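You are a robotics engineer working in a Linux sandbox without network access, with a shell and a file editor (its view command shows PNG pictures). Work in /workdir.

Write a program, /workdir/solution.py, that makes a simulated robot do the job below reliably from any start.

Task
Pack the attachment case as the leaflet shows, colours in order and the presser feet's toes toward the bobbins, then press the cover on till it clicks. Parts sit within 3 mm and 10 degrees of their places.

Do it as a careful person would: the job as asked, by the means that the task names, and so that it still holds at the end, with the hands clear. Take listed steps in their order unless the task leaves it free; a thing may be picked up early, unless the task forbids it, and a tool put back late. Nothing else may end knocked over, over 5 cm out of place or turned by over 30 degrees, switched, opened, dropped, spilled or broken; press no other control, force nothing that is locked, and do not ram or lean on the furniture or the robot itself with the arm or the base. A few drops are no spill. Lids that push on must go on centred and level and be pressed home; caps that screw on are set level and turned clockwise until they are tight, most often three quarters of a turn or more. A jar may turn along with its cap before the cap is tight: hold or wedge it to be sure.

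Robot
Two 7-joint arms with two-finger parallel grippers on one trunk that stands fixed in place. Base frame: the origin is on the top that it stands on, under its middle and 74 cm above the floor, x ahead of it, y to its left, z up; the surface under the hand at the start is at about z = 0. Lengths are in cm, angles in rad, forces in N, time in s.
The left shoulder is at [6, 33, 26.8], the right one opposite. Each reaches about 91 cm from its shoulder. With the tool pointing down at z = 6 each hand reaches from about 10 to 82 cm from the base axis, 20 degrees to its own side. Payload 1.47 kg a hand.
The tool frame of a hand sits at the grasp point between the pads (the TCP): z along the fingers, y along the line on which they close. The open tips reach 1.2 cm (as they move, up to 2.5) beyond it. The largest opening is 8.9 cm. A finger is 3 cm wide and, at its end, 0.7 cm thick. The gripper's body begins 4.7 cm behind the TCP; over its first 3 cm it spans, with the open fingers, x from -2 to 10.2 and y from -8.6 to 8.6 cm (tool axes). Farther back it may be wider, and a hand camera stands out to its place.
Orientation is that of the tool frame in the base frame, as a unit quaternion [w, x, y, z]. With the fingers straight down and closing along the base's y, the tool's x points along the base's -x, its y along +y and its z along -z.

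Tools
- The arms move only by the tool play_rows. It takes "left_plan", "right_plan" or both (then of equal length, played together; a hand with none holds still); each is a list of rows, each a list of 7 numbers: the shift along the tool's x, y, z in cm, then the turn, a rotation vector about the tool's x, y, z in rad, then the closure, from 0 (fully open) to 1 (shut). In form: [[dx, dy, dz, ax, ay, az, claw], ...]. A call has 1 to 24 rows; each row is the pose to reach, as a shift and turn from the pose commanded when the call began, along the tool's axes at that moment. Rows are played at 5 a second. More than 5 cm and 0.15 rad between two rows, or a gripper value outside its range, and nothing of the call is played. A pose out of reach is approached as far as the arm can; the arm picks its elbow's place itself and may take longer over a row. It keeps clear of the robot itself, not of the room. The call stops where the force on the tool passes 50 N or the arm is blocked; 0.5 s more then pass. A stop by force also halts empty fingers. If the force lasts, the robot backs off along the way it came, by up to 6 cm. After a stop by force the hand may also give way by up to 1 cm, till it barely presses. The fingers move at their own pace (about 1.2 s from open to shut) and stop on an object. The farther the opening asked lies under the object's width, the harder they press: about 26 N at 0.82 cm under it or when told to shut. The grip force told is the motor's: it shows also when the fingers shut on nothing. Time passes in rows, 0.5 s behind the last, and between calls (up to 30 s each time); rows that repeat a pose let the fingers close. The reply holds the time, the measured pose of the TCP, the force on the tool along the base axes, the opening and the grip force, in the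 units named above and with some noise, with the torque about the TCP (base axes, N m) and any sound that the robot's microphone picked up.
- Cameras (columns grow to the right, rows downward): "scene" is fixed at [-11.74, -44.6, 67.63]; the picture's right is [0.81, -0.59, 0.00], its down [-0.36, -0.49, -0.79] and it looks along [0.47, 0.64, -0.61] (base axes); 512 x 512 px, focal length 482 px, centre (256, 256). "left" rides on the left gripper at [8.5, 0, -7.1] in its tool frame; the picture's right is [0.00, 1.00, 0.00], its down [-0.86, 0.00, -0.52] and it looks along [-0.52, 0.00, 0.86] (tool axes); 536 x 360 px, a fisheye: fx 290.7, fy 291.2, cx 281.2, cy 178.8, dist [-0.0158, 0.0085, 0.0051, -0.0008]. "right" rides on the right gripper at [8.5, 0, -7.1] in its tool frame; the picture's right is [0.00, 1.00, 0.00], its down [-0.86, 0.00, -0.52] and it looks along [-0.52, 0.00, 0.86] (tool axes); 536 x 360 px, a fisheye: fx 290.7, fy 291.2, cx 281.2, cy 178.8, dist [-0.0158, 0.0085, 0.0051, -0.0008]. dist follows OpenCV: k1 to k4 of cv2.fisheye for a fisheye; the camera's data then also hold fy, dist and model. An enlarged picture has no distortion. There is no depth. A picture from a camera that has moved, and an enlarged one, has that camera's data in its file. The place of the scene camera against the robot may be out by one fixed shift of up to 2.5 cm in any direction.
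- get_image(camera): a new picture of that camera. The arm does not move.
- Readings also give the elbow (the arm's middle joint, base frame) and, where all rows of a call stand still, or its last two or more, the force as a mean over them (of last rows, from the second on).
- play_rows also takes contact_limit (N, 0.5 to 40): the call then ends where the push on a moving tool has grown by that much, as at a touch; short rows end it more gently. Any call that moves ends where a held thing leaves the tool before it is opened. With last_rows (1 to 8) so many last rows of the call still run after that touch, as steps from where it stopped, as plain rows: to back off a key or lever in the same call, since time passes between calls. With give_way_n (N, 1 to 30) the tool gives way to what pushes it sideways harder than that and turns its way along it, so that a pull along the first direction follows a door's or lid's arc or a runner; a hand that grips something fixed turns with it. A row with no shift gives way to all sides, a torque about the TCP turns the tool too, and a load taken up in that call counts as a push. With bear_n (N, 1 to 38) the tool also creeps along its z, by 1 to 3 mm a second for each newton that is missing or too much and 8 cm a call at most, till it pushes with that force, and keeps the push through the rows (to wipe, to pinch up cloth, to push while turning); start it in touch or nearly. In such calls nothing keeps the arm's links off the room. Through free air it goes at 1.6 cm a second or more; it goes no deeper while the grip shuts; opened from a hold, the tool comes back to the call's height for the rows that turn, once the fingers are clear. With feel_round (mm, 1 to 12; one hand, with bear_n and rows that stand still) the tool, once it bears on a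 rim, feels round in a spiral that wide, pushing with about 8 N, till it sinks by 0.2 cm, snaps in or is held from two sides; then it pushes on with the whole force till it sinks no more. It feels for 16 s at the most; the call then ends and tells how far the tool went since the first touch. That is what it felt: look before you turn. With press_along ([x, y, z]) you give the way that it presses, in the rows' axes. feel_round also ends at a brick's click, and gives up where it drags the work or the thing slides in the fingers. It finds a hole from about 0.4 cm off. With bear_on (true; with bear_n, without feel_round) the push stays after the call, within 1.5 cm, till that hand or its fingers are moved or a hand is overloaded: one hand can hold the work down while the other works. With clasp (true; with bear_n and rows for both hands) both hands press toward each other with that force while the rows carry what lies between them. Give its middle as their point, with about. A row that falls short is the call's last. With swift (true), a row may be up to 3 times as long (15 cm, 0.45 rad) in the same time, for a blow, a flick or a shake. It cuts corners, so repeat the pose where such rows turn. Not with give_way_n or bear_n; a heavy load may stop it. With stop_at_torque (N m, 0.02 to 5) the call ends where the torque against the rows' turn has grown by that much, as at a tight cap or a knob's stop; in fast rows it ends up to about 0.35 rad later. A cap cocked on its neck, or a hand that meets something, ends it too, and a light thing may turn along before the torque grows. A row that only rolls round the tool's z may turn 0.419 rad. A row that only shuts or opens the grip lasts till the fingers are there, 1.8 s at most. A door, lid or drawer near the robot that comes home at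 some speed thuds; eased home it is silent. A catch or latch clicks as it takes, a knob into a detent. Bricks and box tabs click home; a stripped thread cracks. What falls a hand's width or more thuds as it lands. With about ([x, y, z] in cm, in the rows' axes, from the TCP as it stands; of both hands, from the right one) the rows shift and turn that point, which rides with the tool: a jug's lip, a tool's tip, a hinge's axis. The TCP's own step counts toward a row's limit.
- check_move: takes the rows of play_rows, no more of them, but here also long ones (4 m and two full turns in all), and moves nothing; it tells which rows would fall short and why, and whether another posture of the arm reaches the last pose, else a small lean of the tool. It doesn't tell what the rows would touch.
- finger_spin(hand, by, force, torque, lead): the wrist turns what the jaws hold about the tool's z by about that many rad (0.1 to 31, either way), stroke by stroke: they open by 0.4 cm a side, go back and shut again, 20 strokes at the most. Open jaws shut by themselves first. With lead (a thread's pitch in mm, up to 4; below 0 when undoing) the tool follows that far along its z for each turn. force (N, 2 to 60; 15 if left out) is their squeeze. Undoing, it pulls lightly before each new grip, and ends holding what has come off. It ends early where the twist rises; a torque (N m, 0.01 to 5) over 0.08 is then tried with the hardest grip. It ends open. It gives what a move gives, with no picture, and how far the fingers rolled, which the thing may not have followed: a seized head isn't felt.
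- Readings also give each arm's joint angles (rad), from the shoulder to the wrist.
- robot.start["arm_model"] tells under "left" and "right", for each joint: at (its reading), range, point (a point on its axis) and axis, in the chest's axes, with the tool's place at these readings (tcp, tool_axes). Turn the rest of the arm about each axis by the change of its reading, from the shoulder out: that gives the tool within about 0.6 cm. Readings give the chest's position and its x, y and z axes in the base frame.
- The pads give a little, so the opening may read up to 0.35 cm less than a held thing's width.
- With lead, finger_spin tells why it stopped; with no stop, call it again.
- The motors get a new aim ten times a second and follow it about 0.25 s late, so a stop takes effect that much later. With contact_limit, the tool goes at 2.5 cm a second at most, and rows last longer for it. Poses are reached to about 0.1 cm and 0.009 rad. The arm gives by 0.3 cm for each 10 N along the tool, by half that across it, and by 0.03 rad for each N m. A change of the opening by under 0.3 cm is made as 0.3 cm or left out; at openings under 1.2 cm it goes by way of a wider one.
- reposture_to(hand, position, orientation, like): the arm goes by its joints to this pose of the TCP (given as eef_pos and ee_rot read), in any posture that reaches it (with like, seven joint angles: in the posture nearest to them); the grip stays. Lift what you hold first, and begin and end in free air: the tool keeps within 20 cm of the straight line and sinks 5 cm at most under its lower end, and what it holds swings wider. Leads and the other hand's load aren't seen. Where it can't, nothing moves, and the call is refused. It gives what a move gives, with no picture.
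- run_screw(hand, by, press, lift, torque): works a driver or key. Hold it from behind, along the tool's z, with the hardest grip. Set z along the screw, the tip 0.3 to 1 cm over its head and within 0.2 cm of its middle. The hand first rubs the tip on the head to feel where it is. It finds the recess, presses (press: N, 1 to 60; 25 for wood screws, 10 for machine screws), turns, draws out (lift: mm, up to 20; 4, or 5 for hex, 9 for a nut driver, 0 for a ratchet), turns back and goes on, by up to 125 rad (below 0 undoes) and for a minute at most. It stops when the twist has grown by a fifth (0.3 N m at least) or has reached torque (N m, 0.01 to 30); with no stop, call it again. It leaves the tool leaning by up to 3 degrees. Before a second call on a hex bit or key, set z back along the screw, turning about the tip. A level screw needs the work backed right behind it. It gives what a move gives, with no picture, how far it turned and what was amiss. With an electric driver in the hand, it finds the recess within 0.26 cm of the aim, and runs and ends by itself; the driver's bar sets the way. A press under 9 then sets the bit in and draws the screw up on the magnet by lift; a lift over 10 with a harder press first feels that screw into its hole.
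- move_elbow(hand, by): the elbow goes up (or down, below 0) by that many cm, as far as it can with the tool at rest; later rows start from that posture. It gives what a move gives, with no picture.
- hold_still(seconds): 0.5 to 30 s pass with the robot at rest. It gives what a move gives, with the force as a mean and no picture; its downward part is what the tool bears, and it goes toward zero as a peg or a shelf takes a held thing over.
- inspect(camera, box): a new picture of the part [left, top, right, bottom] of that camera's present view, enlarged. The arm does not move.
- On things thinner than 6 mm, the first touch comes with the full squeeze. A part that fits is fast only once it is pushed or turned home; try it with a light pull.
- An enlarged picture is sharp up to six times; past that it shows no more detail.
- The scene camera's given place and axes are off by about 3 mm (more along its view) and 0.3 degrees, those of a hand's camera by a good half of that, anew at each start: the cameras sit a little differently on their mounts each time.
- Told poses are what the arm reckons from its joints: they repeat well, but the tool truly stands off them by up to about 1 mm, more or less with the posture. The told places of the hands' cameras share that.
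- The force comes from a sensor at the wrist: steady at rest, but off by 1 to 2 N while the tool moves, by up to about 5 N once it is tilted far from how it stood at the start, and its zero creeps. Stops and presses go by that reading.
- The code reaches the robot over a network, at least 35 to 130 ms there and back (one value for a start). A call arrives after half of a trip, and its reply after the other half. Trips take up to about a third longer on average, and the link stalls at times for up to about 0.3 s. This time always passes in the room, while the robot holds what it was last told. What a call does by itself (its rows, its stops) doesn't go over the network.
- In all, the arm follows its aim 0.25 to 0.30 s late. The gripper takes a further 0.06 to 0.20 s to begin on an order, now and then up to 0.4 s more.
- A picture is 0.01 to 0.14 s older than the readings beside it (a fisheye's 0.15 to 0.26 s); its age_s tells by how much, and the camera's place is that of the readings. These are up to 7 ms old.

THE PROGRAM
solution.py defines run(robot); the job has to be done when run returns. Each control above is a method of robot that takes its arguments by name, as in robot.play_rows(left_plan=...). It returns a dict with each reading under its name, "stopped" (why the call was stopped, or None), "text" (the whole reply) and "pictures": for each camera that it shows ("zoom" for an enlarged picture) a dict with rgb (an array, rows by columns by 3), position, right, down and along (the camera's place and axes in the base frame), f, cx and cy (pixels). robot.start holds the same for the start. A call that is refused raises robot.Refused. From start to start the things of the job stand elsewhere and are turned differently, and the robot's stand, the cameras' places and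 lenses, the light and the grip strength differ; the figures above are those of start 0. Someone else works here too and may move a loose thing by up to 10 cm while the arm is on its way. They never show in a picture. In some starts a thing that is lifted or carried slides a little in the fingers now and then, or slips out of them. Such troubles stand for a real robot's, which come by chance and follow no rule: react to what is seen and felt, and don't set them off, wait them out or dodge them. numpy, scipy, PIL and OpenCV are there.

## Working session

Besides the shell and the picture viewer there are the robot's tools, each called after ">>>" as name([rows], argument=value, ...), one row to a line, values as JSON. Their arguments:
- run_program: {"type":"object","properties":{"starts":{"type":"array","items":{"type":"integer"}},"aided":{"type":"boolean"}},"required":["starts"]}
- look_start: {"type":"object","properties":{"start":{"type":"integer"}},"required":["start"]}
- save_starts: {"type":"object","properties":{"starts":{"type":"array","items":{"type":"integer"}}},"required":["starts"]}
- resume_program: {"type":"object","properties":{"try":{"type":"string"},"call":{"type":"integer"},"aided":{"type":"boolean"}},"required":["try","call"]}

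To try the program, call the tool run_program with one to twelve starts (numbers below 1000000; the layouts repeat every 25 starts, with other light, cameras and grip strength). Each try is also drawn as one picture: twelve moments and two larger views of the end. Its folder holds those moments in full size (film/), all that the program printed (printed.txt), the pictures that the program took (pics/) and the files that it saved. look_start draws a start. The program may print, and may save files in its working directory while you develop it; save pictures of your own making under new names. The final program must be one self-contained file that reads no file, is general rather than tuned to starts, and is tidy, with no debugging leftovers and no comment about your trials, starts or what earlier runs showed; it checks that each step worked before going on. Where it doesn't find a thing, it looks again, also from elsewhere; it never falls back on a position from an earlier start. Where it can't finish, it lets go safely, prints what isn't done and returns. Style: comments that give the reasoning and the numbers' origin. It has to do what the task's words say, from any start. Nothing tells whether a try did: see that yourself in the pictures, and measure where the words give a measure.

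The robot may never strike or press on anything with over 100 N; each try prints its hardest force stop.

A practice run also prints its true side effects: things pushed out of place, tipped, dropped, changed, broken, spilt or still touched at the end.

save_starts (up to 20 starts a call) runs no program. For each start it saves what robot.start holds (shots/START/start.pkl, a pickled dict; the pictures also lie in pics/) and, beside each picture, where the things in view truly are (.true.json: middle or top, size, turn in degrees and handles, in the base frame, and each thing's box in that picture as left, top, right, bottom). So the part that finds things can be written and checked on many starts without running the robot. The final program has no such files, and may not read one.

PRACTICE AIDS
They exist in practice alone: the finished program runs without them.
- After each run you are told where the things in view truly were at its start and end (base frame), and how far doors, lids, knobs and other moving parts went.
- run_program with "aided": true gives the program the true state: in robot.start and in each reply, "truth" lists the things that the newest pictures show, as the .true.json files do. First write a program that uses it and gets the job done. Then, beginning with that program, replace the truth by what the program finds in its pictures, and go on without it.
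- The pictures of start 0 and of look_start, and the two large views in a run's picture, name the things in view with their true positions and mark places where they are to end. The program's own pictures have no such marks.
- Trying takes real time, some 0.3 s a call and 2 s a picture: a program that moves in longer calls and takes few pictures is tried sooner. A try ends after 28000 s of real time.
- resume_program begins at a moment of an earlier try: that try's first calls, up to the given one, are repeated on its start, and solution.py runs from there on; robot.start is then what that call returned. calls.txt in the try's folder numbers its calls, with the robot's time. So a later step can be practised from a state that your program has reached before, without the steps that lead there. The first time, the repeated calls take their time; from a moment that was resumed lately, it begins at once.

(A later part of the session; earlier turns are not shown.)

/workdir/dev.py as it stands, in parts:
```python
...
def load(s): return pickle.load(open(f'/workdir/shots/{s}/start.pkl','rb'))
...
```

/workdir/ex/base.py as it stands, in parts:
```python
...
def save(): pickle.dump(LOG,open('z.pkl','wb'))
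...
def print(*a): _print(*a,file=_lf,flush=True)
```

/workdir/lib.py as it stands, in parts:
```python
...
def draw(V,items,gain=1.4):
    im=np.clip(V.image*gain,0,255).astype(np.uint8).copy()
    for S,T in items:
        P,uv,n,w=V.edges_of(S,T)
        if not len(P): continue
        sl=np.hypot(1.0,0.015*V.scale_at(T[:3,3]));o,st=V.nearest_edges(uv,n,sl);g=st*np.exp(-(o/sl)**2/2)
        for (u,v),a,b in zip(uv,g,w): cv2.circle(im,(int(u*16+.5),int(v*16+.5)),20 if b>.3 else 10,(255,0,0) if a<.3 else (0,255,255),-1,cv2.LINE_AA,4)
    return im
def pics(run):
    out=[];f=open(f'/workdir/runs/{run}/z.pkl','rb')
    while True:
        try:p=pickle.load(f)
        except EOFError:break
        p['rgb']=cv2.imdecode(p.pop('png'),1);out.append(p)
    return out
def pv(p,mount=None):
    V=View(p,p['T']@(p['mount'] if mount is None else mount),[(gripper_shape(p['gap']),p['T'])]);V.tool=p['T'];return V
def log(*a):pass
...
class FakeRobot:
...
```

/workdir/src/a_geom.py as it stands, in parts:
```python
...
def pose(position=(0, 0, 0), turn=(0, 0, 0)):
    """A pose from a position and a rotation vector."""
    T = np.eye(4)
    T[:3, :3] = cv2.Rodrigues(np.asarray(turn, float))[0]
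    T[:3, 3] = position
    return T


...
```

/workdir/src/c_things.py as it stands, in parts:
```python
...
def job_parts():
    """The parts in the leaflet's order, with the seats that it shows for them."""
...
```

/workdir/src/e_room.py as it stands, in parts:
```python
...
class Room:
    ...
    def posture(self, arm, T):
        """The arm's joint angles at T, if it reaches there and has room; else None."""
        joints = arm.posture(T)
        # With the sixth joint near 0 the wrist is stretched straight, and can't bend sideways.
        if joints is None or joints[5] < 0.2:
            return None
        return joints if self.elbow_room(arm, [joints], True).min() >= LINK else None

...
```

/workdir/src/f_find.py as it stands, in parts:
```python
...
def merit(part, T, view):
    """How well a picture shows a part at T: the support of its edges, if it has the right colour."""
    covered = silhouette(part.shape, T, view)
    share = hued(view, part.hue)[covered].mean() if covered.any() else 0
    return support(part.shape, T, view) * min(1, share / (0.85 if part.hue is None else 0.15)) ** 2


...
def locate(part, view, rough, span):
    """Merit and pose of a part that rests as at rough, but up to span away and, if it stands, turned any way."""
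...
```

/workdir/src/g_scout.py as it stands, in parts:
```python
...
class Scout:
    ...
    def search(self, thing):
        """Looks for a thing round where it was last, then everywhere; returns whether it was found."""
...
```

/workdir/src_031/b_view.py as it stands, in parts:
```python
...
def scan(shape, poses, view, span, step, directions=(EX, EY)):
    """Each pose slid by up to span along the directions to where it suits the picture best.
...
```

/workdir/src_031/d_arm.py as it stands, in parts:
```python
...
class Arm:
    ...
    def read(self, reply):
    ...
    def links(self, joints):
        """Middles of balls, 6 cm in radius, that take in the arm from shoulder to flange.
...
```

View /workdir/runs/032_start321/film.png

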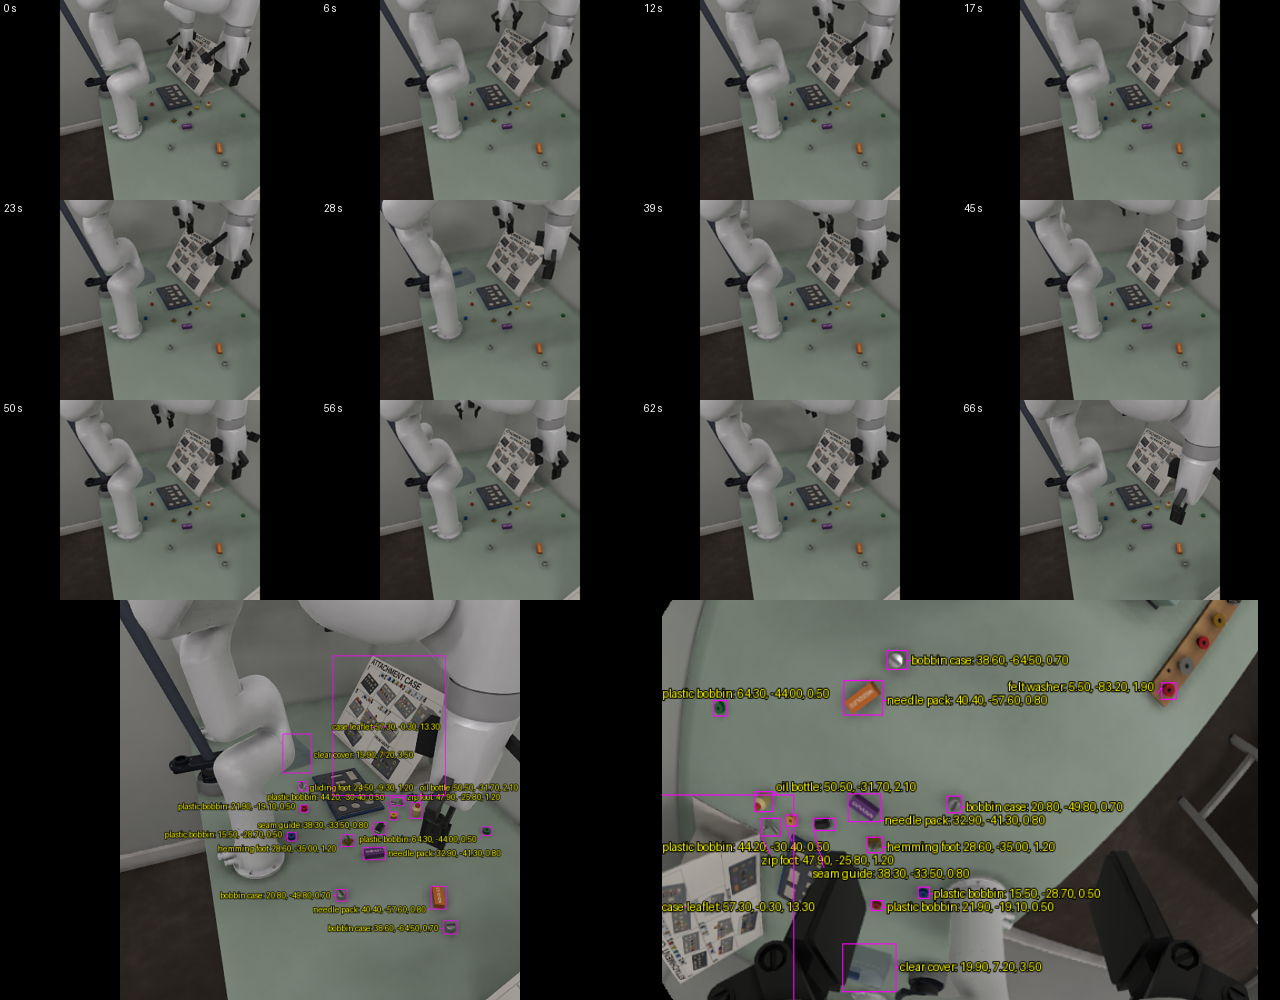

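```bash
cd /workdir && cat sim.py && cat lib.py && cat rep.py
```

```text
"""Kinematic stand-in for the robot, with true poses for perception: checks the planner on all layouts."""
from lib import *
import lib, sys, time, traceback
LOG=[]
def _log(*a): LOG.append(' '.join(str(x) for x in a))
lib.log=_log; lib.keep=lambda *a:None
class Ref(Exception): pass
class Dummy: n=0; screens=[]
class Sim:
    Refused=Ref
    def __init__(s,n,rng,slip,at=None,moves=0):
        s.start=load(n if at is None else 21 if at[1]<0 else 9 if at[0]<30 else 0); s.rng=rng; s.slip=slip; s.t=0; s.hits=[]; s.drops=0
        tr=truth(n); s.parts=job_parts(); s.cover=job_cover(); s.case=job_case(s.parts)
        P=lambda t: upright(*t['centre'][:2],0,np.radians(t['yaw']))
        by=lambda k:[t for t in tr if t['name'].endswith(k)]
        s.case.T=P(by('attachment case')[0]) if by('attachment case') else upright(26,{6:8.5,12:13.5}[n%25],0,-PI/2)
        c=s.case.T[:3,3]
        s.cover.T=P(by('cover')[0]) if by('cover') else upright(c[0]-8,c[1]+31,0,-1.5)
        pools={k:[t for t in by(k) if norm(np.array(t['centre'])-c)<70] for k in('plastic bobbin','bobbin case','pack','zip foot','gliding foot','hemming foot','oil bottle','seam guide')}
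        for p in s.parts:
            k='plastic bobbin' if p.on_peg else 'pack' if p.lettered else p.name
            p.T=P(pools[k].pop(0)) if pools[k] else None
        for p in s.parts:
            while p.T is None:
                T=upright(c[0]+rng.uniform(-5,10),c[1]+rng.uniform(-45,-20),0,rng.uniform(-3,3))
                if all(q.T is None or norm((q.T-T)[:3,3])>6 for q in s.parts): p.T=T
        lf=by('case leaflet'); s.leaf=P(lf[0])@pose((0,-9.75,0)) if lf else upright(c[0]+16,c[1],0,-PI/2)
        s.things=[s.case,s.cover,*s.parts]; s.stand=stand_shape(); s.leafb=leaflet_body(); s.moves=moves
        if at is not None:
            d=np.r_[np.array(at)-c[:2],0]; c=c+d; s.leaf=shifted(s.leaf,d)
            for t in s.things: t.T=shifted(t.T,d)
        s.low,s.high=np.array([-np.inf,c[1]-98]),c[:2]+(37.5,64.5)
        s.arms={k:Arm(s,k) for k in('left','right')}; s.held=None
        for a in s.arms.values(): a.limits=np.array(s.start['arm_model'][a.name]['range']).T+np.array([[-1],[1]])*OFF_STOPS*0.9; a.T=a.chain(a.joints)[0]
        s.stand=stand_shape(); s.leafb=leaflet_body(); s.maxj3=0
    def free(s,p,gap):
        pts=apply(p.T,p.body.skin(0.5))
        return pts[:,0].min()>-5 and all(b.distance(apply(inverse(T),pts)).min()>gap for b,T in [(q.body,q.T) for q in s.things if q is not p]+[(s.leafb,s.leaf),(s.stand,np.eye(4))])
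    def push(s,p):
        T=p.T
        for k in range(100):
            a=s.rng.uniform(-PI,PI); p.T=shifted(turned(T,T[:3,3],s.rng.uniform(-0.4,0.4)*EZ),s.rng.uniform(6,10)*np.array([np.cos(a),np.sin(a),0]))
            if s.free(p,0.5): _log('SIMMOVE',p.name,p.place); return
        p.T=T
    def reply(s,stopped=None,heard=None):
        r=dict(stopped=stopped,heard=heard,time=s.t,text='every row is in reach')
        for k,a in s.arms.items():
            q=Rotation.from_matrix(a.T[:3,:3]).as_quat()
            r.update({k+'_eef_pos':a.T[:3,3],k+'_ee_rot':q[[3,0,1,2]],k+'_joint angles':a.joints,k+'_finger_gap':a.gap,k+'_contact_force':np.zeros(3)})
        return r
    def floor(s,p):
        l=apply(inverse(s.case.T),p.place)
        if not within(l[0],l[1],21,14.6): return 0
        return p.seat[2,3] if norm(l[:2]-p.seat[:2,3])<0.2 and lean_of(p.T)<0.1 else FOAM_TOP
    def settle(s,p,tumble=False):
        m=p.place
        for k in range(200):
            if tumble and p is not s.cover:
                st=stances(p,False); S=upright(0,0,0,s.rng.uniform(-PI,PI))@st[s.rng.integers(min(len(st),6))]; at=m+s.rng.normal(0,2.5,3)
            else:
                at=m; d=-p.T[2,:3]; lim=0.7 if not p.on_peg else 1.1
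                if p.on_peg and d[2]>0: p.T=turned(p.T,m,PI*p.T[:3,0]); d=-p.T[2,:3]
                e=ConvexHull(p.body.hull).equations[:,:3]; best=-EZ if lean_of(p.T)<lim else e[(e@d).argmax()]
                w=p.T[:3,:3]@best; S=turned(p.T,m,unit(np.cross(w,-EZ)+1e-9)*np.arccos(np.clip(-w[2],-1,1)))
                if tumble: at=m+s.rng.normal(0,0.3*k,3)
            p.T=shifted(S,at-apply(S,p.middle)); p.T=shifted(p.T,(s.floor(p)-p.body.lowest(p.T))*EZ)
            pts=apply(p.T,p.body.skin(0.3))
            if not tumble or (p.place[0]>5 and all(b.distance(apply(inverse(T),pts)).min()>-0.02 for b,T in [(q.body,q.T) for q in s.things if q is not p]+[(s.leafb,s.leaf),(s.stand,np.eye(4))])): break
        if tumble: _log('SIMDROP',p.name,p.place,'lean %.2f'%lean_of(p.T),'floor',s.floor(p))
    def play_rows(s,contact_limit=None,**pl):
        (k,rows),=pl.items(); a=s.arms[k[:-5]]; T0=a.T; assert len(rows)<=24; last=np.eye(4)
        for r in rows:
            st=pose(r[:3],r[3:6]); assert norm((st-last)[:3,3])<=5 and norm(turn_of(inverse(last)@st))<=0.15; last=st
            T=T0@st; q=a.solve(a.joints,T,12); s.t+=0.2
            if q is None: s.hits.append('IK '+a.name); _log('IKFAIL',a.joints,(T-a.T)[:3,3]); return s.reply()
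            a.joints=q; a.T=T; s.body(a); want=OPEN*(1-r[6]); s.maxj3=max(s.maxj3,abs(q[2]))
            if s.held and s.held[0] is a:
                _,p,rel=s.held; p.T=T@rel
                if want>a.gap: s.held=None; s.settle(p)
                elif contact_limit and min(p.body.lowest(p.T)-s.floor(p),gripper_shape(a.gap).lowest(T))<=0.02: return s.reply('as was asked','snap' if contact_limit>10 else None)
                elif not contact_limit and p.body.lowest(p.T)>1.9 and s.rng.random()<s.slip/25 and s.drops<4:
                    s.held=None; s.drops+=1; s.settle(p,True); a.gap=want; return s.reply('the held thing left the tool')
            if not(s.held and s.held[0] is a):
                for p in s.things[1:]:
                    if want<a.gap and norm(p.place-T[:3,3])<5:
                        l=apply(inverse(T@pose((0,0,tip_reach(want+0.8))))@p.T,p.body.skin(0.15)); l=l[(abs(l[:,0])<1.5)&(l[:,2]<0)&(abs(l[:,1])<a.gap/2)]
                        if len(l) and np.ptp(l[:,1])>want: s.held=(a,p,inverse(T)@p.T); want=np.ptp(l[:,1])-0.1; break
                a.gap=want
            pts=apply(T,hand_points(round(a.gap,1),1.0)); mine=s.held[1] if s.held else None
            if pts[:,2].min()<-0.25: s.hits.append('table')
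            for name,b,B in [(q.name,q.body,q.T) for q in s.things if q is not mine]+[('leaflet',s.leafb,s.leaf),('stand',s.stand,np.eye(4))]:
                l=apply(inverse(B),pts); lo,hi=b.bounds; l=l[((l>lo)&(l<hi)).all(1)]
                if len(l) and b.distance(l).min()<-0.1: s.hits.append(name); _log('HIT',name)
        return s.reply()
    def check_move(s,**pl): return s.reply()
    def reposture_to(s,hand,position,orientation,like):
        a=s.arms[hand]; q=a.solve(np.array(like),a.T,20,np.arange(7)!=2); s.t+=1.2
        if q is None: raise Ref('no')
        a.joints=q; s.body(a); return s.reply()
    def body(s,a):
        B=a.links(a.joints)
        if min((s.high+1-B[:,:2]).min(),s.leafb.distance(apply(inverse(s.leaf),B)).min())<5.5: s.hits.append('ARM '+a.name)
    def move_elbow(s,hand,by):
        a=s.arms[hand]; q=a.posture(a.T)
        if q is not None: a.joints=q
        return s.reply()
def patch(sim):
    true=lambda sc,t: sim.things[sc.room.things.index(t)]
    Arm.zoom=lambda *a: Dummy()
    Scout.screened=lambda s,v,*a:v
    def begin(job):
        sc=job.scout
        for a in job.arms: a.read(sim.reply()); a.go(shifted(a.T,(HIGH-a.T[2,3])*EZ),4.5)
        for t in sc.room.things: t.T,t.merit=true(sc,t).T,1.0
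        r=sc.room; r.low,r.high,r.leaflet=sim.low,sim.high,[(leaflet_body(),sim.leaf)]; r.bare[:]=True; sc.untouched=False
    Job.begin=begin
    def take_in(sc,arm,zoomed):
        V=View(sim.start['pictures'][arm.name],arm.T@MOUNT,[(gripper_shape(arm.gap),arm.T),(sim.leafb,sim.leaf)])
        for t in sc.missing():
            if V.sees(true(sc,t).place[None])[0]: t.T,t.merit=true(sc,t).T,(0.5 if t in sc.parts else 1)
    Scout.take_in=take_in; Room.mark_clutter=lambda s:None
    def seated(sc,part,T): return norm(apply(T, part.shape.hull) - apply(sc.seat_for(part, T), part.shape.hull)).max() < 0.2
    Scout.seated=seated
    def by_seat(sc,p,v):
        T=true(sc,p).T; return float(sc.off_seat(p,T)<0.8),T
    Scout.by_seat=by_seat
    def study_cover(sc):
        n=len(list(islice(sc.visit(sc.around(sc.cover.last_seen*(1,1,0)+7*EZ,30)),2)))
        if n<2: sim.hits.append('cviews%d'%n)
        if norm((sim.cover.place-sc.cover.last_seen)[:2])>6: return False
        sc.cover.T,sc.cover.merit=sim.cover.T,1.0; return True
    Scout.study_cover=study_cover
    def study(sc,p):
        n=len(list(islice(sc.visit(sc.around(p.place,21)),2))); _log('study views',n)
        if n<2: sim.hits.append('views%d'%n)
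        sc.note(p,true(sc,p).T)
    Scout.study=study
    def see_again(sc,arm,p):
        t=true(sc,p)
        if p.steps<=(2 if p is sc.cover else 1) and t.standing and t.T[2,3]<0.1 and sim.rng.random()<sim.moves: sim.push(t)
        return (p.aligned(t.T,p.T) if p.standing else t.T) if norm(t.place-p.place)<1.5 else None
    Scout.see_again=see_again
    Scout.fit_case=lambda *a,**k:True
    def cal(sc,arm):
        n=0;way=-np.sign(arm.twist(arm.T))
        for tw,ti,d in ((-2.2,0.5,26),(-1.1,0.1,22),(0,0.5,20),(1.1,0.1,28),(2.2,0.4,23)):
            n+=any(sc.room.posture(arm,T) is not None and sc.room.travel(arm,T) for T in (arm.aimed(sc.case.place,way*tw,t,d) for t in (ti,-0.15,0.9)))
        arm.calibrated=True; arm.mount=MOUNT.copy()
        if n<4: sim.hits.append('cal%d'%n)
    Scout.calibrate=cal
    Job.look_at_seat=lambda job,plan: inverse(plan.grip.tool)
def trial(n,seed,slip,at=None,moves=0):
    LOG.clear(); sim=Sim(n,np.random.default_rng(seed),slip,at,moves); patch(sim); t=time.process_time()
    lib.print=_log
    job=Job(sim); lib._ST['arms']=[]
    try: job.begin(); job.work(); job.finish()
    except BaseException: _log(traceback.format_exc()); print(traceback.format_exc()[-600:])
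    bad=[t.name for t,u in zip(job.room.things[1:],sim.things[1:]) if not(t.packed and job.scout.seated(t,u.T))]
    open('v/sim_%d_%d%s.txt'%(n,seed,'' if at is None else '_%d_%d'%tuple(at)),'w').write('\n'.join(LOG))
    opts=[l for l in LOG if l.startswith('option')]
    print(n,seed,at or '','BAD '+str(bad) if bad else 'ok','t %d cpu %d'%(sim.t,time.process_time()-t),'steps',sum(t.steps for t in job.room.things),'max',max(t.steps for t in job.room.things),'drops',sim.drops,'puts',sum(l.startswith('set down') for l in LOG),'failopt',sum(l.endswith('None') for l in opts),'parks',sum(l.startswith('parked') for l in LOG),'j3 %.1f'%sim.maxj3,'top',max(float(l.split()[-1]) for l in LOG if l.startswith('carry')),'mis',sum(l.startswith('MISHAP') for l in LOG),set(sim.hits) or '',flush=True)
if __name__=='__main__':
    slip=float(sys.argv[1]); seed=int(sys.argv[2])
    for n in sys.argv[3:]: trial(int(n),seed,slip,moves=float(os.environ.get('MOVES',0)))
import os
os.environ["OMP_NUM_THREADS"]=os.environ["OPENBLAS_NUM_THREADS"]="1"
import glob
for f in sorted(glob.glob('/workdir/src/[a-y]_*.py')): exec(compile(open(f).read(),f,'exec'))
from dev import load,truth,montage,pickle,json
_a=0.5428
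M0=pose((8.5,0,-7.1));M0[:3,:3]=np.array([[0,1,0],[-np.cos(_a),0,-np.sin(_a)],[-np.sin(_a),0,np.cos(_a)]]).T
def mkview(p,fix=np.eye(4)):
    T=pose(p['tp']);T[:3,:3]=p['tR']
    V=View(p,T@M0@fix,[(gripper_shape(p.get('gap',8.9)),T)]);V.tool=T
    return V
def draw(V,items,gain=1.4):
    im=np.clip(V.image*gain,0,255).astype(np.uint8).copy()
    for S,T in items:
        P,uv,n,w=V.edges_of(S,T)
        if not len(P): continue
        sl=np.hypot(1.0,0.015*V.scale_at(T[:3,3]));o,st=V.nearest_edges(uv,n,sl);g=st*np.exp(-(o/sl)**2/2)
        for (u,v),a,b in zip(uv,g,w): cv2.circle(im,(int(u*16+.5),int(v*16+.5)),20 if b>.3 else 10,(255,0,0) if a<.3 else (0,255,255),-1,cv2.LINE_AA,4)
    return im
def pics(run):
    out=[];f=open(f'/workdir/runs/{run}/z.pkl','rb')
    while True:
        try:p=pickle.load(f)
        except EOFError:break
        p['rgb']=cv2.imdecode(p.pop('png'),1);out.append(p)
    return out
def pv(p,mount=None):
    V=View(p,p['T']@(p['mount'] if mount is None else mount),[(gripper_shape(p['gap']),p['T'])]);V.tool=p['T'];return V
def log(*a):pass
def tag(*a):pass
np.set_printoptions(suppress=True,linewidth=200,precision=3)
class FakeRobot:
    def __init__(s,n): s.start=load(n)
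_ST={'arms':[]}
import sys,glob,re
for f in sorted(glob.glob('runs/%s*/log.txt'%sys.argv[1])):
    L=open(f).read().split('\n'); print('---',f[5:-8])
    pr=[l for l in L if ' probe ' in l]
    print('  probes',len(pr),'survey',[l.split()[2] for l in L if ' survey ' in l],'covercase',[l.split()[4] for l in L if 'case fit' in l][-1],'failopts',sum(l.endswith('None') and 'option' in l for l in L))
    for l in L:
        if re.search('MISHAP|DROP|REFUSED| pull |press 40|study|check |replan|gone',l) or ('STOP' in l and 'as was asked' not in l and 'left the tool' not in l) or ('HEARD' in l and 'HEARD None' not in l and 'snap' not in l): print('  ',l[:150])
```

```bash
cd /workdir && python rep.py 032 2>&1 | cut -c1-220 | head -150
```

```text
--- 032_start303
  probes 20 survey ['8'] covercase 0.54 failopts 7
    321.0 REFUSED reposture [ 23.06  -33.715   7.911]
    360.1 replan
    708.0 DROP cover [24.348  4.015  8.419] 0.9
    709.7 MISHAP cover it slipped out of the fingers
    716.4 study cover [109, 110] 0.75 (array([22.664,  8.004, -0.122]), array([-0.007, -0.005,  1.   ]), np.float64(3.027706105265216))
--- 032_start306
  probes 19 survey ['4'] covercase 0.49 failopts 22
    556.3 MISHAP seam guide it has turned in the fingers
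    576.2 study seam guide 2 0.68 at [ 25.78  -10.959   0.755] lean 0.02 lowest -0.07
    597.9 MISHAP seam guide the jaws did not close on it as they should
    609.3 study seam guide 2 0.55 at [17.688 -5.895  0.8  ] lean 0.07 lowest -0.09
--- 032_start309
  probes 20 survey ['4'] covercase 0.58 failopts 6
     94.8 MISHAP red bobbin the jaws did not close on it as they should
    119.7 study red bobbin 2 0.94 at [ 23.895 -35.728   0.564] lean 0.07 lowest 0.05
--- 032_start312
  probes 25 survey ['4'] covercase 0.55 failopts 0
    195.6 DROP zip foot [34.891  4.305  3.971] 0.2
    197.2 MISHAP zip foot it slipped out of the fingers
    212.3 study zip foot 2 0.80 at [32.188 -2.117  1.2  ] lean 0.00 lowest -0.00
    273.2 DROP hemming foot [25.803 14.012  5.368] 0.24
    274.8 MISHAP hemming foot it slipped out of the fingers
    296.7 study hemming foot 2 0.74 at [26.592 12.461  2.798] lean 0.00 lowest 1.59
    498.5 MISHAP purple needle pack it does not go into its seat
    520.4 study purple needle pack 2 0.78 at [ 34.875 -21.57    0.684] lean 0.01 lowest -0.09
--- 032_start314
  probes 18 survey ['4'] covercase 0.54 failopts 1
    352.9 DROP hemming foot [25.694 24.029  5.549] 0.0
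    354.4 MISHAP hemming foot it slipped out of the fingers
    378.2 study hemming foot 2 0.57 at [25.777 22.118  2.452] lean 1.72 lowest 1.44
    438.2 study hemming foot 2 0.71 at [ 33.457 -16.403   1.205] lean 0.01 lowest -0.01
    496.5 replan
--- 032_start315
  probes 21 survey ['4'] covercase 0.64 failopts 25
--- 032_start319
  probes 14 survey ['4'] covercase 0.60 failopts 2
    202.9 DROP green bobbin [23.812  2.792  3.997] 1.27
    204.6 MISHAP green bobbin it slipped out of the fingers
    219.4 study green bobbin 2 0.90 at [23.018 -3.174  0.53 ] lean 0.01 lowest 0.07
--- 032_start320
  probes 15 survey ['4'] covercase 0.55 failopts 0
    368.1 DROP orange needle pack [25.013 -4.07   3.139] 4.03
    369.7 MISHAP orange needle pack it slipped out of the fingers
    381.8 study orange needle pack 2 0.87 at [ 25.409 -11.823   0.589] lean 0.02 lowest -0.20
--- 032_start321
  probes 0 survey [] covercase 0.84 failopts 0
     60.4 left STOP stopped in row 19 (left hand): the arm was blocked (forearm on something outside); the commanded pose is now the measured one HEARD N
--- 032_start322
  probes 15 survey ['12'] covercase 0.55 failopts 26
    224.9 MISHAP yellow bobbin the jaws did not close on it as they should
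    265.7 study yellow bobbin 2 0.95 at [13.812 18.749  0.531] lean 0.10 lowest -0.02
--- 032_start323
  probes 15 survey ['5'] covercase 0.60 failopts 2
    139.3 MISHAP yellow bobbin no way was found to carry it
    166.0 study yellow bobbin 2 0.88 at [ 62.939 -41.953   0.308] lean 0.02 lowest -0.16
    354.8 MISHAP bobbin case the jaws did not close on it as they should
    371.6 study bobbin case 2 0.67 at [ 44.023 -38.917   0.775] lean 0.00 lowest 0.08
--- 032_start324
  probes 16 survey ['4'] covercase 0.52 failopts 6
```

```bash
cd /workdir && awk '$1>430 && $1<580' runs/032_start312/log.txt | grep -v -E "rollout|speck" | cut -c1-200; echo ======; awk '$1>515 && $1<560' runs/032_start306/log.txt | grep -v -E "rollout|speck" | cut -c1-200
```

```text
 432.7 probe orange needle pack short 0.28 side [ 0.041 -0.023] [0.4 0.2 0. ]
 434.1 case fit 92 0.79 [25.986 13.532 -0.048] [0.    0.002 0.002]
 434.1 held fit 93 0.81 [-0.028 -0.024  0.009] [-0.001  0.007  0.   ]
 438.2 probe orange needle pack short -0.05 side [0.04  0.035] [0.3 0.3 0.6]
 441.0 in seat orange needle pack 94 1.03 0.08
 441.0 == purple needle pack [ 51.07 -18.08   0.75]
 448.8 elbow left 0.35 0.00 [ 0.419 -0.305 -0.511] [-0.14  -0.258 -0.049] [ 0.012  0.009 -0.009]
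 448.8 parked left [45.23 40.92 35.99] 0.2
 448.8 option right purple needle pack cost 3.2 w 2.20 1.4 lean 0.00 put 0.00 twists -0.49 0.48 goal [30.4 13.7  1.2] 32
 459.4 elbow right 0.23 0.00 [-0.169  0.283  0.496] [0.314 0.248 0.005] [0.01  0.009 0.003]
 459.4 pick fit 95 0.73 [ 0.051 -0.275 -0.029] -0.0
 464.8 gripped 2.2 [-0.04   0.025 -0.037] [ 0.3 -0.1 -0.1]
 464.8 carry 24 top 5.5
 471.2 case fit 96 0.74 [26.019 13.495  0.001] [-0.003  0.    -0.002]
 471.2 held fit 97 0.62 [ 0.007 -0.022  0.083] [-0.001  0.06  -0.002]
 474.6 probe purple needle pack short 0.28 side [0.006 0.078] [-0.2  0.2  0.7]
 476.0 case fit 98 0.73 [26.028 13.539 -0.015] [-0.001 -0.001 -0.003]
 476.0 held fit 99 0.62 [ 0.014 -0.025  0.066] [-0.001  0.068 -0.002]
 478.9 probe purple needle pack short 0.46 side [ 0.049 -0.01 ] [ 0.1 -0.2  0. ]
 480.3 case fit 100 0.76 [26.026 13.467 -0.01 ] [-0.004  0.001 -0.001]
 480.3 held fit 101 0.61 [ 0.01  -0.022  0.071] [-0.001  0.064 -0.002]
 483.6 probe purple needle pack short 0.45 side [-0.004 -0.018] [-0.1 -0.3  0.7]
 484.9 case fit 102 0.75 [26.013 13.455 -0.044] [-0.003 -0.001 -0.002]
 484.9 held fit 103 0.62 [ 0.007 -0.02   0.077] [-0.001  0.063 -0.002]
 488.3 probe purple needle pack short 0.31 side [-0.011  0.069] [-0.3  0.2  0.8]
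 489.7 case fit 104 0.76 [25.968 13.495  0.023] [-0.004 -0.001 -0.003]
 489.7 held fit 105 0.63 [ 0.011 -0.023  0.07 ] [-0.001  0.065 -0.002]
 493.0 probe purple needle pack short 0.39 side [0.042 0.054] [0.1 0.3 0.7]
 494.4 case fit 106 0.74 [26.057 13.515  0.036] [-0.002 -0.001 -0.003]
 494.4 held fit 107 0.63 [ 0.011 -0.02   0.068] [-0.001  0.065 -0.002]
 497.1 probe purple needle pack short 0.61 side [-0.057 -0.069] [ 0.1 -0.1 -0.5]
 498.5 MISHAP purple needle pack it does not go into its seat
 504.8 set down [-0.041  0.006  0.56 ] lean 0.00 fall 0.55
 508.0 == purple needle pack False
 511.7 clutter 9 (array([ 16., -97.,   0.]), array([ 44. , -48.5,  27. ]))
 520.4 study purple needle pack 2 0.78 at [ 34.875 -21.57    0.684] lean 0.01 lowest -0.09
 520.4 == purple needle pack [ 34.87 -21.57   0.75]
 523.5 elbow right 0.24 0.00 [ 0.084 -0.398  0.323] [ 0.365 -0.379  0.021] [-0.002  0.003 -0.01 ]
 523.5 option right purple needle pack cost 1.1 w 2.20 1.4 lean 0.00 put 0.00 twists -0.00 0.48 goal [30.5 13.7  1.3] 10
 526.4 pick fit 113 0.84 [ 0.004 -0.01  -0.026] -0.0
 531.9 gripped 2.2 [-0.037 -0.036 -0.044] [ 0.  -0.3  0.1]
 531.9 carry 18 top 4.3
 536.4 case fit 114 0.75 [26.023 13.514  0.062] [-0.004 -0.001  0.   ]
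 536.4 held fit 115 0.85 [-0.082  0.003  0.   ] [-0.001  0.004  0.002]
 540.0 probe purple needle pack short 0.26 side [-0.075  0.004] [ 0.1 -0.1  0.1]
 541.4 case fit 116 0.74 [26.017 13.472 -0.035] [-0.003  0.    -0.003]
 541.4 held fit 117 0.83 [-0.084  0.004  0.002] [-0.001  0.003  0.002]
 544.7 probe purple needle pack short 0.28 side [0.024 0.045] [-0.4 -0.6 -0.1]
 546.1 case fit 118 0.78 [25.991 13.484 -0.028] [-0.003  0.001 -0.004]
 546.1 held fit 119 0.83 [-0.085  0.003  0.002] [-0.001  0.004  0.001]
 550.2 probe purple needle pack short -0.01 side [0.005 0.018] [-0.4 -0.2  0.5]
 553.0 in seat purple needle pack 120 1.05 0.07
 553.0 == oil bottle [22.36 -8.62  2.14]
 554.9 option right oil bottle cost 0.3 w 2.60 1.4 lean 0.00 put 0.00 twists -0.46 -0.51 goal [30.   6.5  1.2] 12
 558.2 pick fit 121 0.81 [-0.138 -0.174 -0.001] -0.0
 563.5 gripped 2.6 [-0.008  0.024 -0.042] [ 0.3 -0.2  0.1]
 563.5 carry 10 top 4.2
 566.3 case fit 122 0.77 [26.049 13.484  0.061] [-0.001  0.003 -0.007]
 566.3 held fit 123 0.83 [-0.021 -0.01  -0.009] [-0.002  0.008  0.   ]
 570.5 probe oil bottle short -0.07 side [0.013 0.016] [-0.2 -0.1 -0.1]
 573.3 in seat oil bottle 124 0.99 0.09
 573.3 == seam guide [ 38.61 -10.8    0.79]
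 574.8 option right seam guide cost 0.7 w 1.20 1.4 lean 0.00 put 0.00 twists -0.51 -1.16 goal [25.8 10.1  1.3] 10
 577.7 pick fit 125 0.75 [-0.029 -0.179 -0.009] -0.0
======
 520.3 set down [-0.064 -0.065  0.12 ] lean 0.00 fall 0.12
 523.3 == oil bottle [ 19.94 -11.57   2.15]
 525.0 option left oil bottle cost 0.4 w 2.60 1.4 lean 0.00 put 0.00 twists 1.52 0.92 goal [30.   1.5  1.3] 8
 527.5 pick fit 91 0.74 [-0.013  0.04  -0.006] 0.0
 532.7 gripped 2.57 [-0.035  0.048 -0.024] [ 0.  -0.9  0.8]
 532.7 carry 11 top 4.5
 535.7 case fit 92 0.64 [26.027  8.526  0.069] [-0.     0.     0.002]
 535.7 held fit 93 0.68 [-0.031 -0.027 -0.007] [-0.006  0.007  0.   ]
 540.0 probe oil bottle short -0.07 side [-0.042  0.032] [ 0.  -0.6  0.5]
 543.0 in seat oil bottle 94 0.98 0.04
 543.0 == seam guide [32.1  -6.78  0.8 ]
 544.6 option left seam guide cost 0.6 w 1.20 1.4 lean 0.00 put 0.00 twists 1.27 0.97 goal [25.8  5.1  1.3] 6
 546.7 pick fit 95 0.48 [ 0.259 -0.382 -0.017] -0.0
 552.9 gripped 1.21 [0.033 0.027 0.034] [ 0.  -0.6  0.2]
 552.9 carry 13 top 4.4
 556.3 case fit 96 0.84 [25.954  8.501  0.032] [-0.001 -0.001  0.004]
 556.3 held fit 97 0.41 [-0.021 -0.044  0.002] [-0.001 -0.001  0.003]
 556.3 MISHAP seam guide it has turned in the fingers
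```

```bash
cd /workdir && cat > t_clear.py <<'EOF'
from lib import *
import sys,re
for d in sorted(glob.glob('runs/0[23][0-9]_*')):
    if d[5:8] not in sys.argv[1:]: continue
    n=int(d.split('start')[1])%25
    R=FakeRobot(n); arms={k:Arm(R,k) for k in('left','right')}
    L=open(d+'/log.txt').read()
    m=re.search(r'survey \d+ \[(.*?)\] \[(.*?)\]',L) or list(re.finditer(r'walls \w+ \[(.*?)\] \[(.*?)\]',L))[-1]
    low,high=(np.array([float(x) for x in g.split()]) for g in m.groups())
    f=open(d+'/z.pkl','rb'); out=[]
    while True:
        try:p=pickle.load(f)
        except EOFError:break
        a=arms[p['arm']]; w=lambda q: np.minimum(a.links(q)[:,:2]-low,high-a.links(q)[:,:2]).min()
        top=a.posture(p['T'])
        out.append((w(p['q']),w(top) if top is not None else 99,p['time'],p['arm'],str(p['tag'])[:12]))
    b=min(out); c=min(out,key=lambda o:o[1])
    print(d[5:],high,'min %.1f at %.0f %s %s'%(b[0],*b[2:]),'| top %.1f at %.0f %s %s'%(c[1],*c[2:]))
EOF
python t_clear.py 029 030 031 032
```

```text
029_start15 [74.  88.5] min 14.6 at 490 right ('pick', 'se | top 14.7 at 490 right ('pick', 'se
029_start22 [74.  88.5] min 11.2 at 391 right ('pick', 'bo | top 11.3 at 391 right ('pick', 'bo
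029_start24 [64.  73.5] min 17.8 at 0 left start | top 17.8 at 6 left start
030_start103 [68.5 53. ] min 7.7 at 56 left survey | top 5.3 at 61 left survey
030_start106 [63.5 73. ] min 16.9 at 239 left ('pick', 'bl | top 16.9 at 239 left ('pick', 'bl
030_start109 [63.5 68.5] min 14.5 at 523 right ('pick', 'oi | top 14.4 at 523 right ('pick', 'oi
030_start112 [64.  77.5] min 12.8 at 429 right ('pick', 'pu | top 12.8 at 429 right ('pick', 'pu
030_start113 [69. 83.] min 15.7 at 431 right ('pick', 'bo | top 15.8 at 431 right ('pick', 'bo
030_start114 [63.5 87.5] min 7.1 at 426 right ('pick', 'bo | top 7.1 at 426 right ('pick', 'bo
030_start116 [69.  83.5] min 18.7 at 112 right ('pick', 'ye | top 18.7 at 112 right ('pick', 'ye
030_start121 [73.5 48. ] min 9.2 at 188 right ('pick', 'gr | top 9.2 at 188 right ('pick', 'gr
030_start123 [73. 48.] min 9.3 at 310 right ('pick', 'bo | top 9.3 at 310 right ('pick', 'bo
030_start124 [63.5 73. ] min 13.3 at 0 left start | top 13.3 at 0 left start
031_start113 [69. 83.] min 15.4 at 361 right ('pick', 'bo | top 15.5 at 361 right ('pick', 'bo
031_start200 [74.  88.5] min 16.0 at 388 left ('pick', 'se | top 16.0 at 388 left ('pick', 'se
031_start201 [73.5 88. ] min 13.5 at 434 left ('pick', 'pu | top 13.6 at 434 left ('pick', 'pu
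031_start202 [74.  88.5] min 18.3 at 401 left ('pick', 'se | top 18.2 at 401 left ('pick', 'se
031_start204 [68.5 82.5] min 15.5 at 524 right ('pick', 'se | top 15.5 at 524 right ('pick', 'se
031_start205 [69. 89.] min 16.5 at 571 left ('pick', 'se | top 16.5 at 571 left ('pick', 'se
031_start207 [73.5 88.5] min 9.9 at 804 right ('pick', 'se | top 10.0 at 804 right ('pick', 'se
031_start208 [68.5 84. ] min 12.2 at 290 right ('pick', 'he | top 12.2 at 290 right ('pick', 'he
031_start210 [74.  88.5] min 13.7 at 393 right ('pick', 'zi | top 13.7 at 393 right ('pick', 'zi
031_start211 [73.5 89. ] min 11.5 at 185 left ('pick', 'bl | top 11.6 at 185 left ('pick', 'bl
031_start217 [74. 88.] min 12.1 at 81 left ('pick', 're | top 12.1 at 81 left ('pick', 're
031_start218 [73.5 88. ] min 16.0 at 217 left ('pick', 'gl | top 16.1 at 217 left ('pick', 'gl
032_start303 [69. 53.] min 7.1 at 46 left survey | top 5.3 at 52 left survey
032_start306 [64.  73.5] min 16.8 at 203 left ('pick', 'bl | top 16.7 at 203 left ('pick', 'bl
032_start309 [63.5 68.5] min 14.5 at 583 right ('pick', 'oi | top 14.5 at 583 right ('pick', 'oi
032_start312 [63.5 78. ] min 12.1 at 0 left start | top 12.2 at 6 left start
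032_start314 [64. 88.] min 7.3 at 473 right ('pick', 'bo | top 7.3 at 473 right ('pick', 'bo
032_start315 [73.5 87.5] min 13.6 at 597 right ('pick', 'se | top 13.6 at 597 right ('pick', 'se
032_start319 [69. 83.] min 12.7 at 118 right ('pick', 'ye | top 12.7 at 118 right ('pick', 'ye
032_start320 [74. 83.] min 11.3 at 291 right ('pick', 'bo | top 11.3 at 291 right ('pick', 'bo
032_start321 [73.5 48.5] min 7.0 at 45 left survey | top 4.2 at 53 left survey
032_start322 [74. 89.] min 11.3 at 630 right ('pick', 'bo | top 11.4 at 630 right ('pick', 'bo
032_start323 [74.5 48. ] min 9.2 at 52 left survey | top 9.5 at 52 left survey
032_start324 [63.5 73. ] min 21.9 at 182 right ('pick', 'bl | top 21.9 at 182 right ('pick', 'bl
```

```bash
cd /workdir && grep -E "seam guide|pick fit|held fit|in seat" runs/032_start306/log.txt | grep -v speck | awk '$1>540' | cut -c1-160; cat > tmp.py <<'EOF'
from lib import *
from PIL import Image
P=pics('032_start306'); Q=pics('032_start312')
ims=[]
def prep(p): 
    return cv2.resize(np.clip(p['rgb']*1.8,0,255).astype(np.uint8),(400,400))
ids=[i for i,p in enumerate(P) if p['time']>545 and isinstance(p['tag'],tuple) and len(p['tag'])>1 and str(p['tag'][1])=='seam guide' and p['tag'][0] in('pick','held','study')]
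print([(i,P[i]['tag'][0],P[i]['rgb'].shape) for i in ids])
ims=[prep(P[i]) for i in ids[:10]]+[prep(Q[97]),prep(Q[115])]
while len(ims)%4: ims.append(0*ims[0])
Image.fromarray(np.vstack([np.hstack(ims[i:i+4]) for i in range(0,len(ims),4)])).save('v/weak.png')
EOF
python tmp.py
```

```text
   seam guide 0.79 (array([32.1 , -6.78,  0.  ]), 105)
 543.0 in seat oil bottle 94 0.98 0.04
 543.0 == seam guide [32.1  -6.78  0.8 ]
 544.6 option left seam guide cost 0.6 w 1.20 1.4 lean 0.00 put 0.00 twists 1.27 0.97 goal [25.8  5.1  1.3] 6
 546.7 pick fit 95 0.48 [ 0.259 -0.382 -0.017] -0.0
 556.3 held fit 97 0.41 [-0.021 -0.044  0.002] [-0.001 -0.001  0.003]
 556.3 MISHAP seam guide it has turned in the fingers
 565.4 == seam guide False
 576.2 study seam guide 2 0.68 at [ 25.78  -10.959   0.755] lean 0.02 lowest -0.07
 576.2 == seam guide [ 25.78 -10.96   0.8 ]
 576.2 option left seam guide cost 1.0 w 1.20 1.4 lean 0.00 put 0.00 twists 1.03 0.98 goal [25.8  5.1  1.3] 18
 588.6 pick fit 102 0.69 [-1.325  0.757 -0.01 ] 0.02
 597.9 MISHAP seam guide the jaws did not close on it as they should
 597.9 == seam guide False
 609.3 study seam guide 2 0.55 at [17.688 -5.895  0.8  ] lean 0.07 lowest -0.09
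 609.3 == seam guide [17.69 -5.9   0.8 ]
 609.3 option left seam guide cost 1.0 w 1.20 1.4 lean 0.00 put 0.00 twists -1.95 -2.20 goal [25.8  5.1  1.3] 10
 621.6 pick fit 107 0.72 [-0.023 -0.052 -0.024] -0.01
 629.7 held fit 109 0.68 [-0.074 -0.054 -0.004] [-0.002 -0.002  0.002]
 633.8 probe seam guide short -0.04 side [ 0.015 -0.021] [-0.1 -0.6  0.8]
 636.5 in seat seam guide 110 0.93 0.08
 644.7 in seat red bobbin 111 0.95 0.06
 644.7 in seat yellow bobbin 111 1.01 0.01
 644.7 in seat green bobbin 111 0.91 0.02
 644.7 in seat blue bobbin 111 0.96 0.02
 644.7 in seat zip foot 111 0.77 0.04
 644.7 in seat gliding foot 111 0.84 0.05
 644.7 in seat hemming foot 111 0.95 0.08
 644.7 in seat bobbin case 111 0.85 0.05
 644.7 in seat bobbin case 111 0.82 0.05
 644.7 in seat orange needle pack 111 1.00 0.06
 644.7 in seat purple needle pack 111 0.96 0.08
 644.7 in seat oil bottle 111 0.96 0.02
 644.7 in seat seam guide 111 0.88 0.28
 652.7 in seat seam guide 112 0.69 0.04
 671.0 held fit 114 0.51 [ 0.069  0.002 -0.01 ] [ 0.002  0.006 -0.004]
[(95, 'pick', (536, 536, 3)), (97, 'held', (536, 536, 3)), (100, 'study', (536, 536, 3)), (101, 'study', (536, 536, 3)), (102, 'pick', (536, 536, 3)), (105, 'study', (536, 536, 3)), (106, 'study', (536, 536, 3)), (107, 'pick', (536, 536, 3)), (109, 'held', (536, 536, 3))]
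```

View /workdir/v/weak.png

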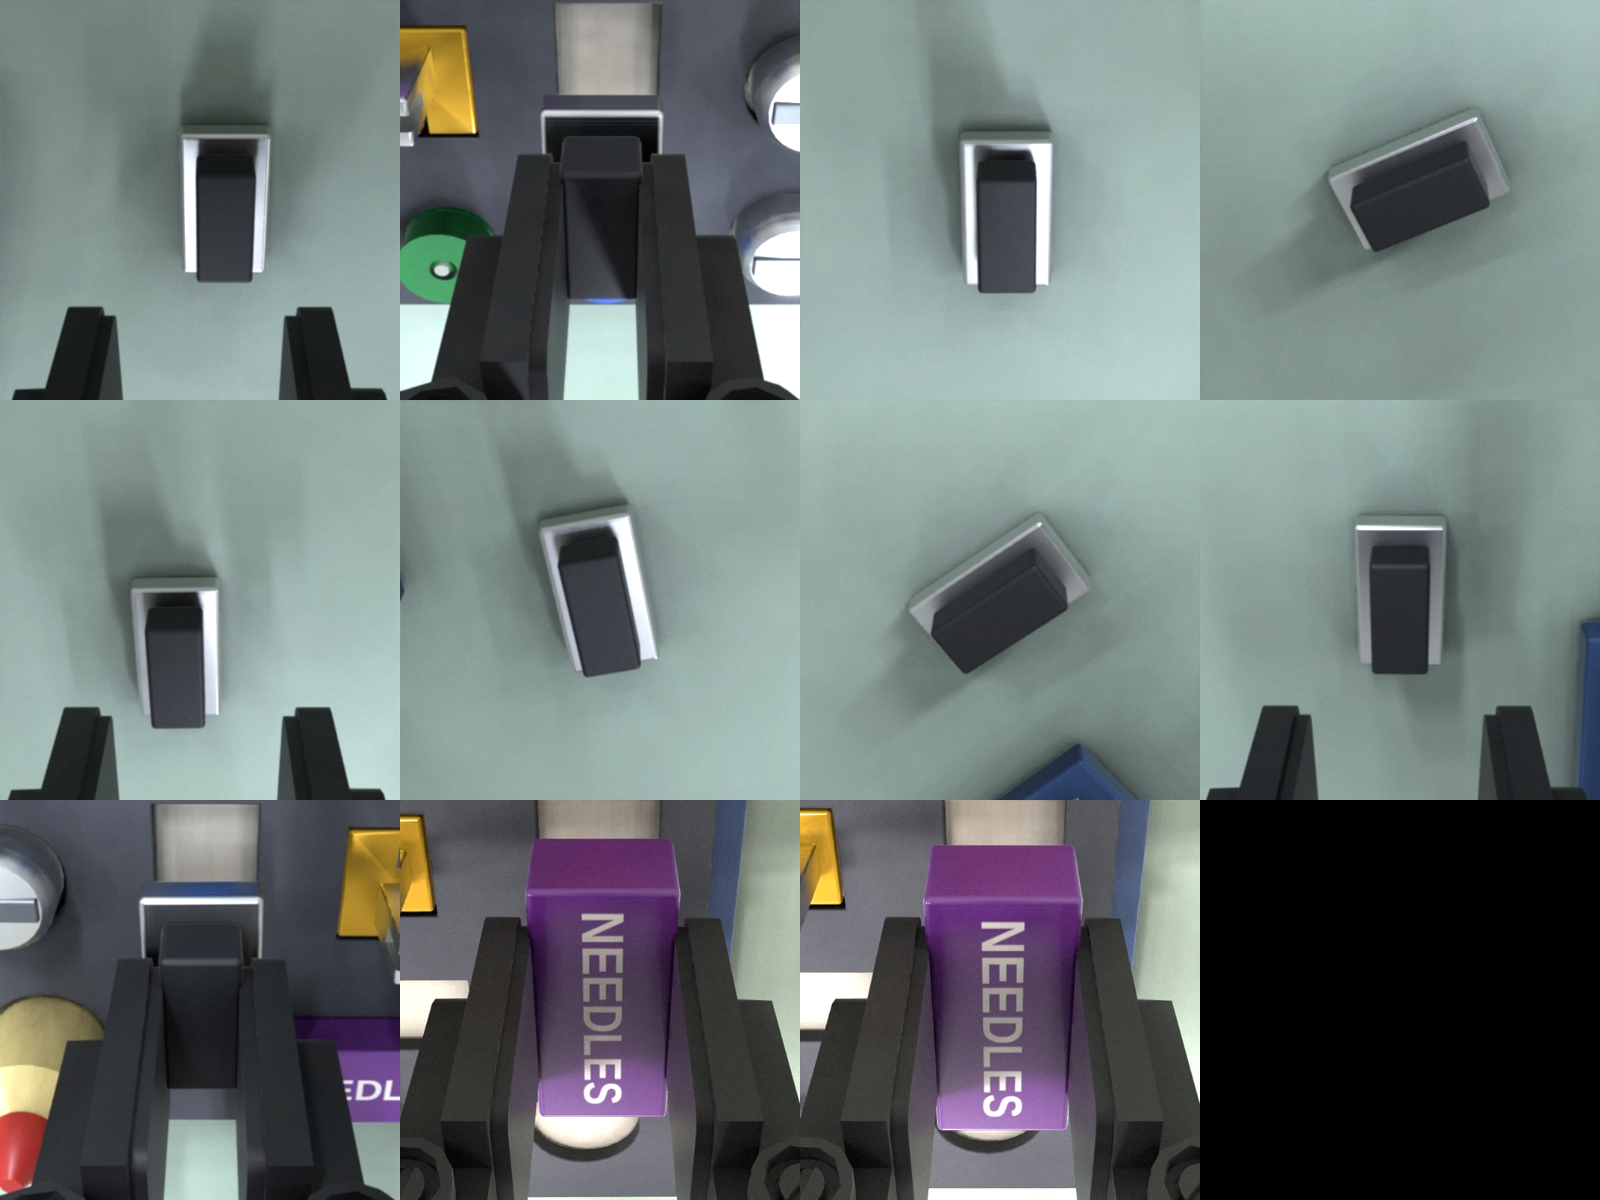

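```bash
cd /workdir && cat > tmp.py <<'EOF'
from lib import *
from PIL import Image
P=pics('032_start306'); g=job_parts()[-1]
ims=[]
for i in (95,102,107):
    p=P[i]; V=pv(p); T0=p['tag'][2]
    s,T=locate(g,V,T0,1.5); print(i,s,T[:3,3])
    print([ '%.2f'%merit(g,T@pose((0,y,0)),V) for y in np.arange(-0.4,0.41,0.05)])
    print([ '%.2f'%scan(g.shape,[T@pose((0,y,0))],V,0.0,0.05)[0][0] for y in np.arange(-0.4,0.41,0.05)])
    print([ '%.2f'%scan(g.shape,[T@pose((0,y,0))],V,0.0,0.14)[0][0] for y in np.arange(-0.4,0.41,0.05)])
    ims.append(draw(V,[(g.shape,T)],1.8))
Image.fromarray(np.hstack(ims)).save('v/weak.png')
EOF
python tmp.py
```

```text
95 0.47976488223616287 [32.357 -7.157 -0.013]
['0.36', '0.40', '0.43', '0.39', '0.38', '0.40', '0.47', '0.41', '0.48', '0.42', '0.46', '0.45', '0.45', '0.50', '0.61', '0.54', '0.49']
['0.35', '0.37', '0.39', '0.37', '0.37', '0.40', '0.44', '0.44', '0.45', '0.42', '0.41', '0.40', '0.40', '0.44', '0.51', '0.48', '0.42']
['0.59', '0.61', '0.62', '0.64', '0.66', '0.70', '0.72', '0.75', '0.75', '0.74', '0.74', '0.74', '0.76', '0.78', '0.80', '0.80', '0.79']
102 0.6888039297649761 [ 24.455 -10.202  -0.01 ]
['0.45', '0.53', '0.45', '0.54', '0.48', '0.48', '0.52', '0.56', '0.69', '0.55', '0.50', '0.48', '0.46', '0.47', '0.51', '0.46', '0.48']
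['0.42', '0.47', '0.47', '0.50', '0.47', '0.44', '0.47', '0.53', '0.58', '0.53', '0.48', '0.46', '0.45', '0.47', '0.51', '0.49', '0.49']
['0.79', '0.84', '0.87', '0.89', '0.89', '0.91', '0.94', '0.97', '0.99', '0.98', '0.96', '0.93', '0.92', '0.93', '0.93', '0.92', '0.89']
107 0.7159015501075134 [17.665 -5.948 -0.024]
['0.47', '0.49', '0.52', '0.48', '0.49', '0.49', '0.53', '0.58', '0.72', '0.59', '0.53', '0.51', '0.54', '0.58', '0.55', '0.50', '0.46']
['0.48', '0.50', '0.50', '0.48', '0.47', '0.49', '0.53', '0.58', '0.64', '0.58', '0.50', '0.48', '0.53', '0.56', '0.53', '0.48', '0.44']
['0.70', '0.74', '0.75', '0.75', '0.76', '0.79', '0.84', '0.88', '0.89', '0.87', '0.84', '0.81', '0.81', '0.80', '0.78', '0.74', '0.69']
```

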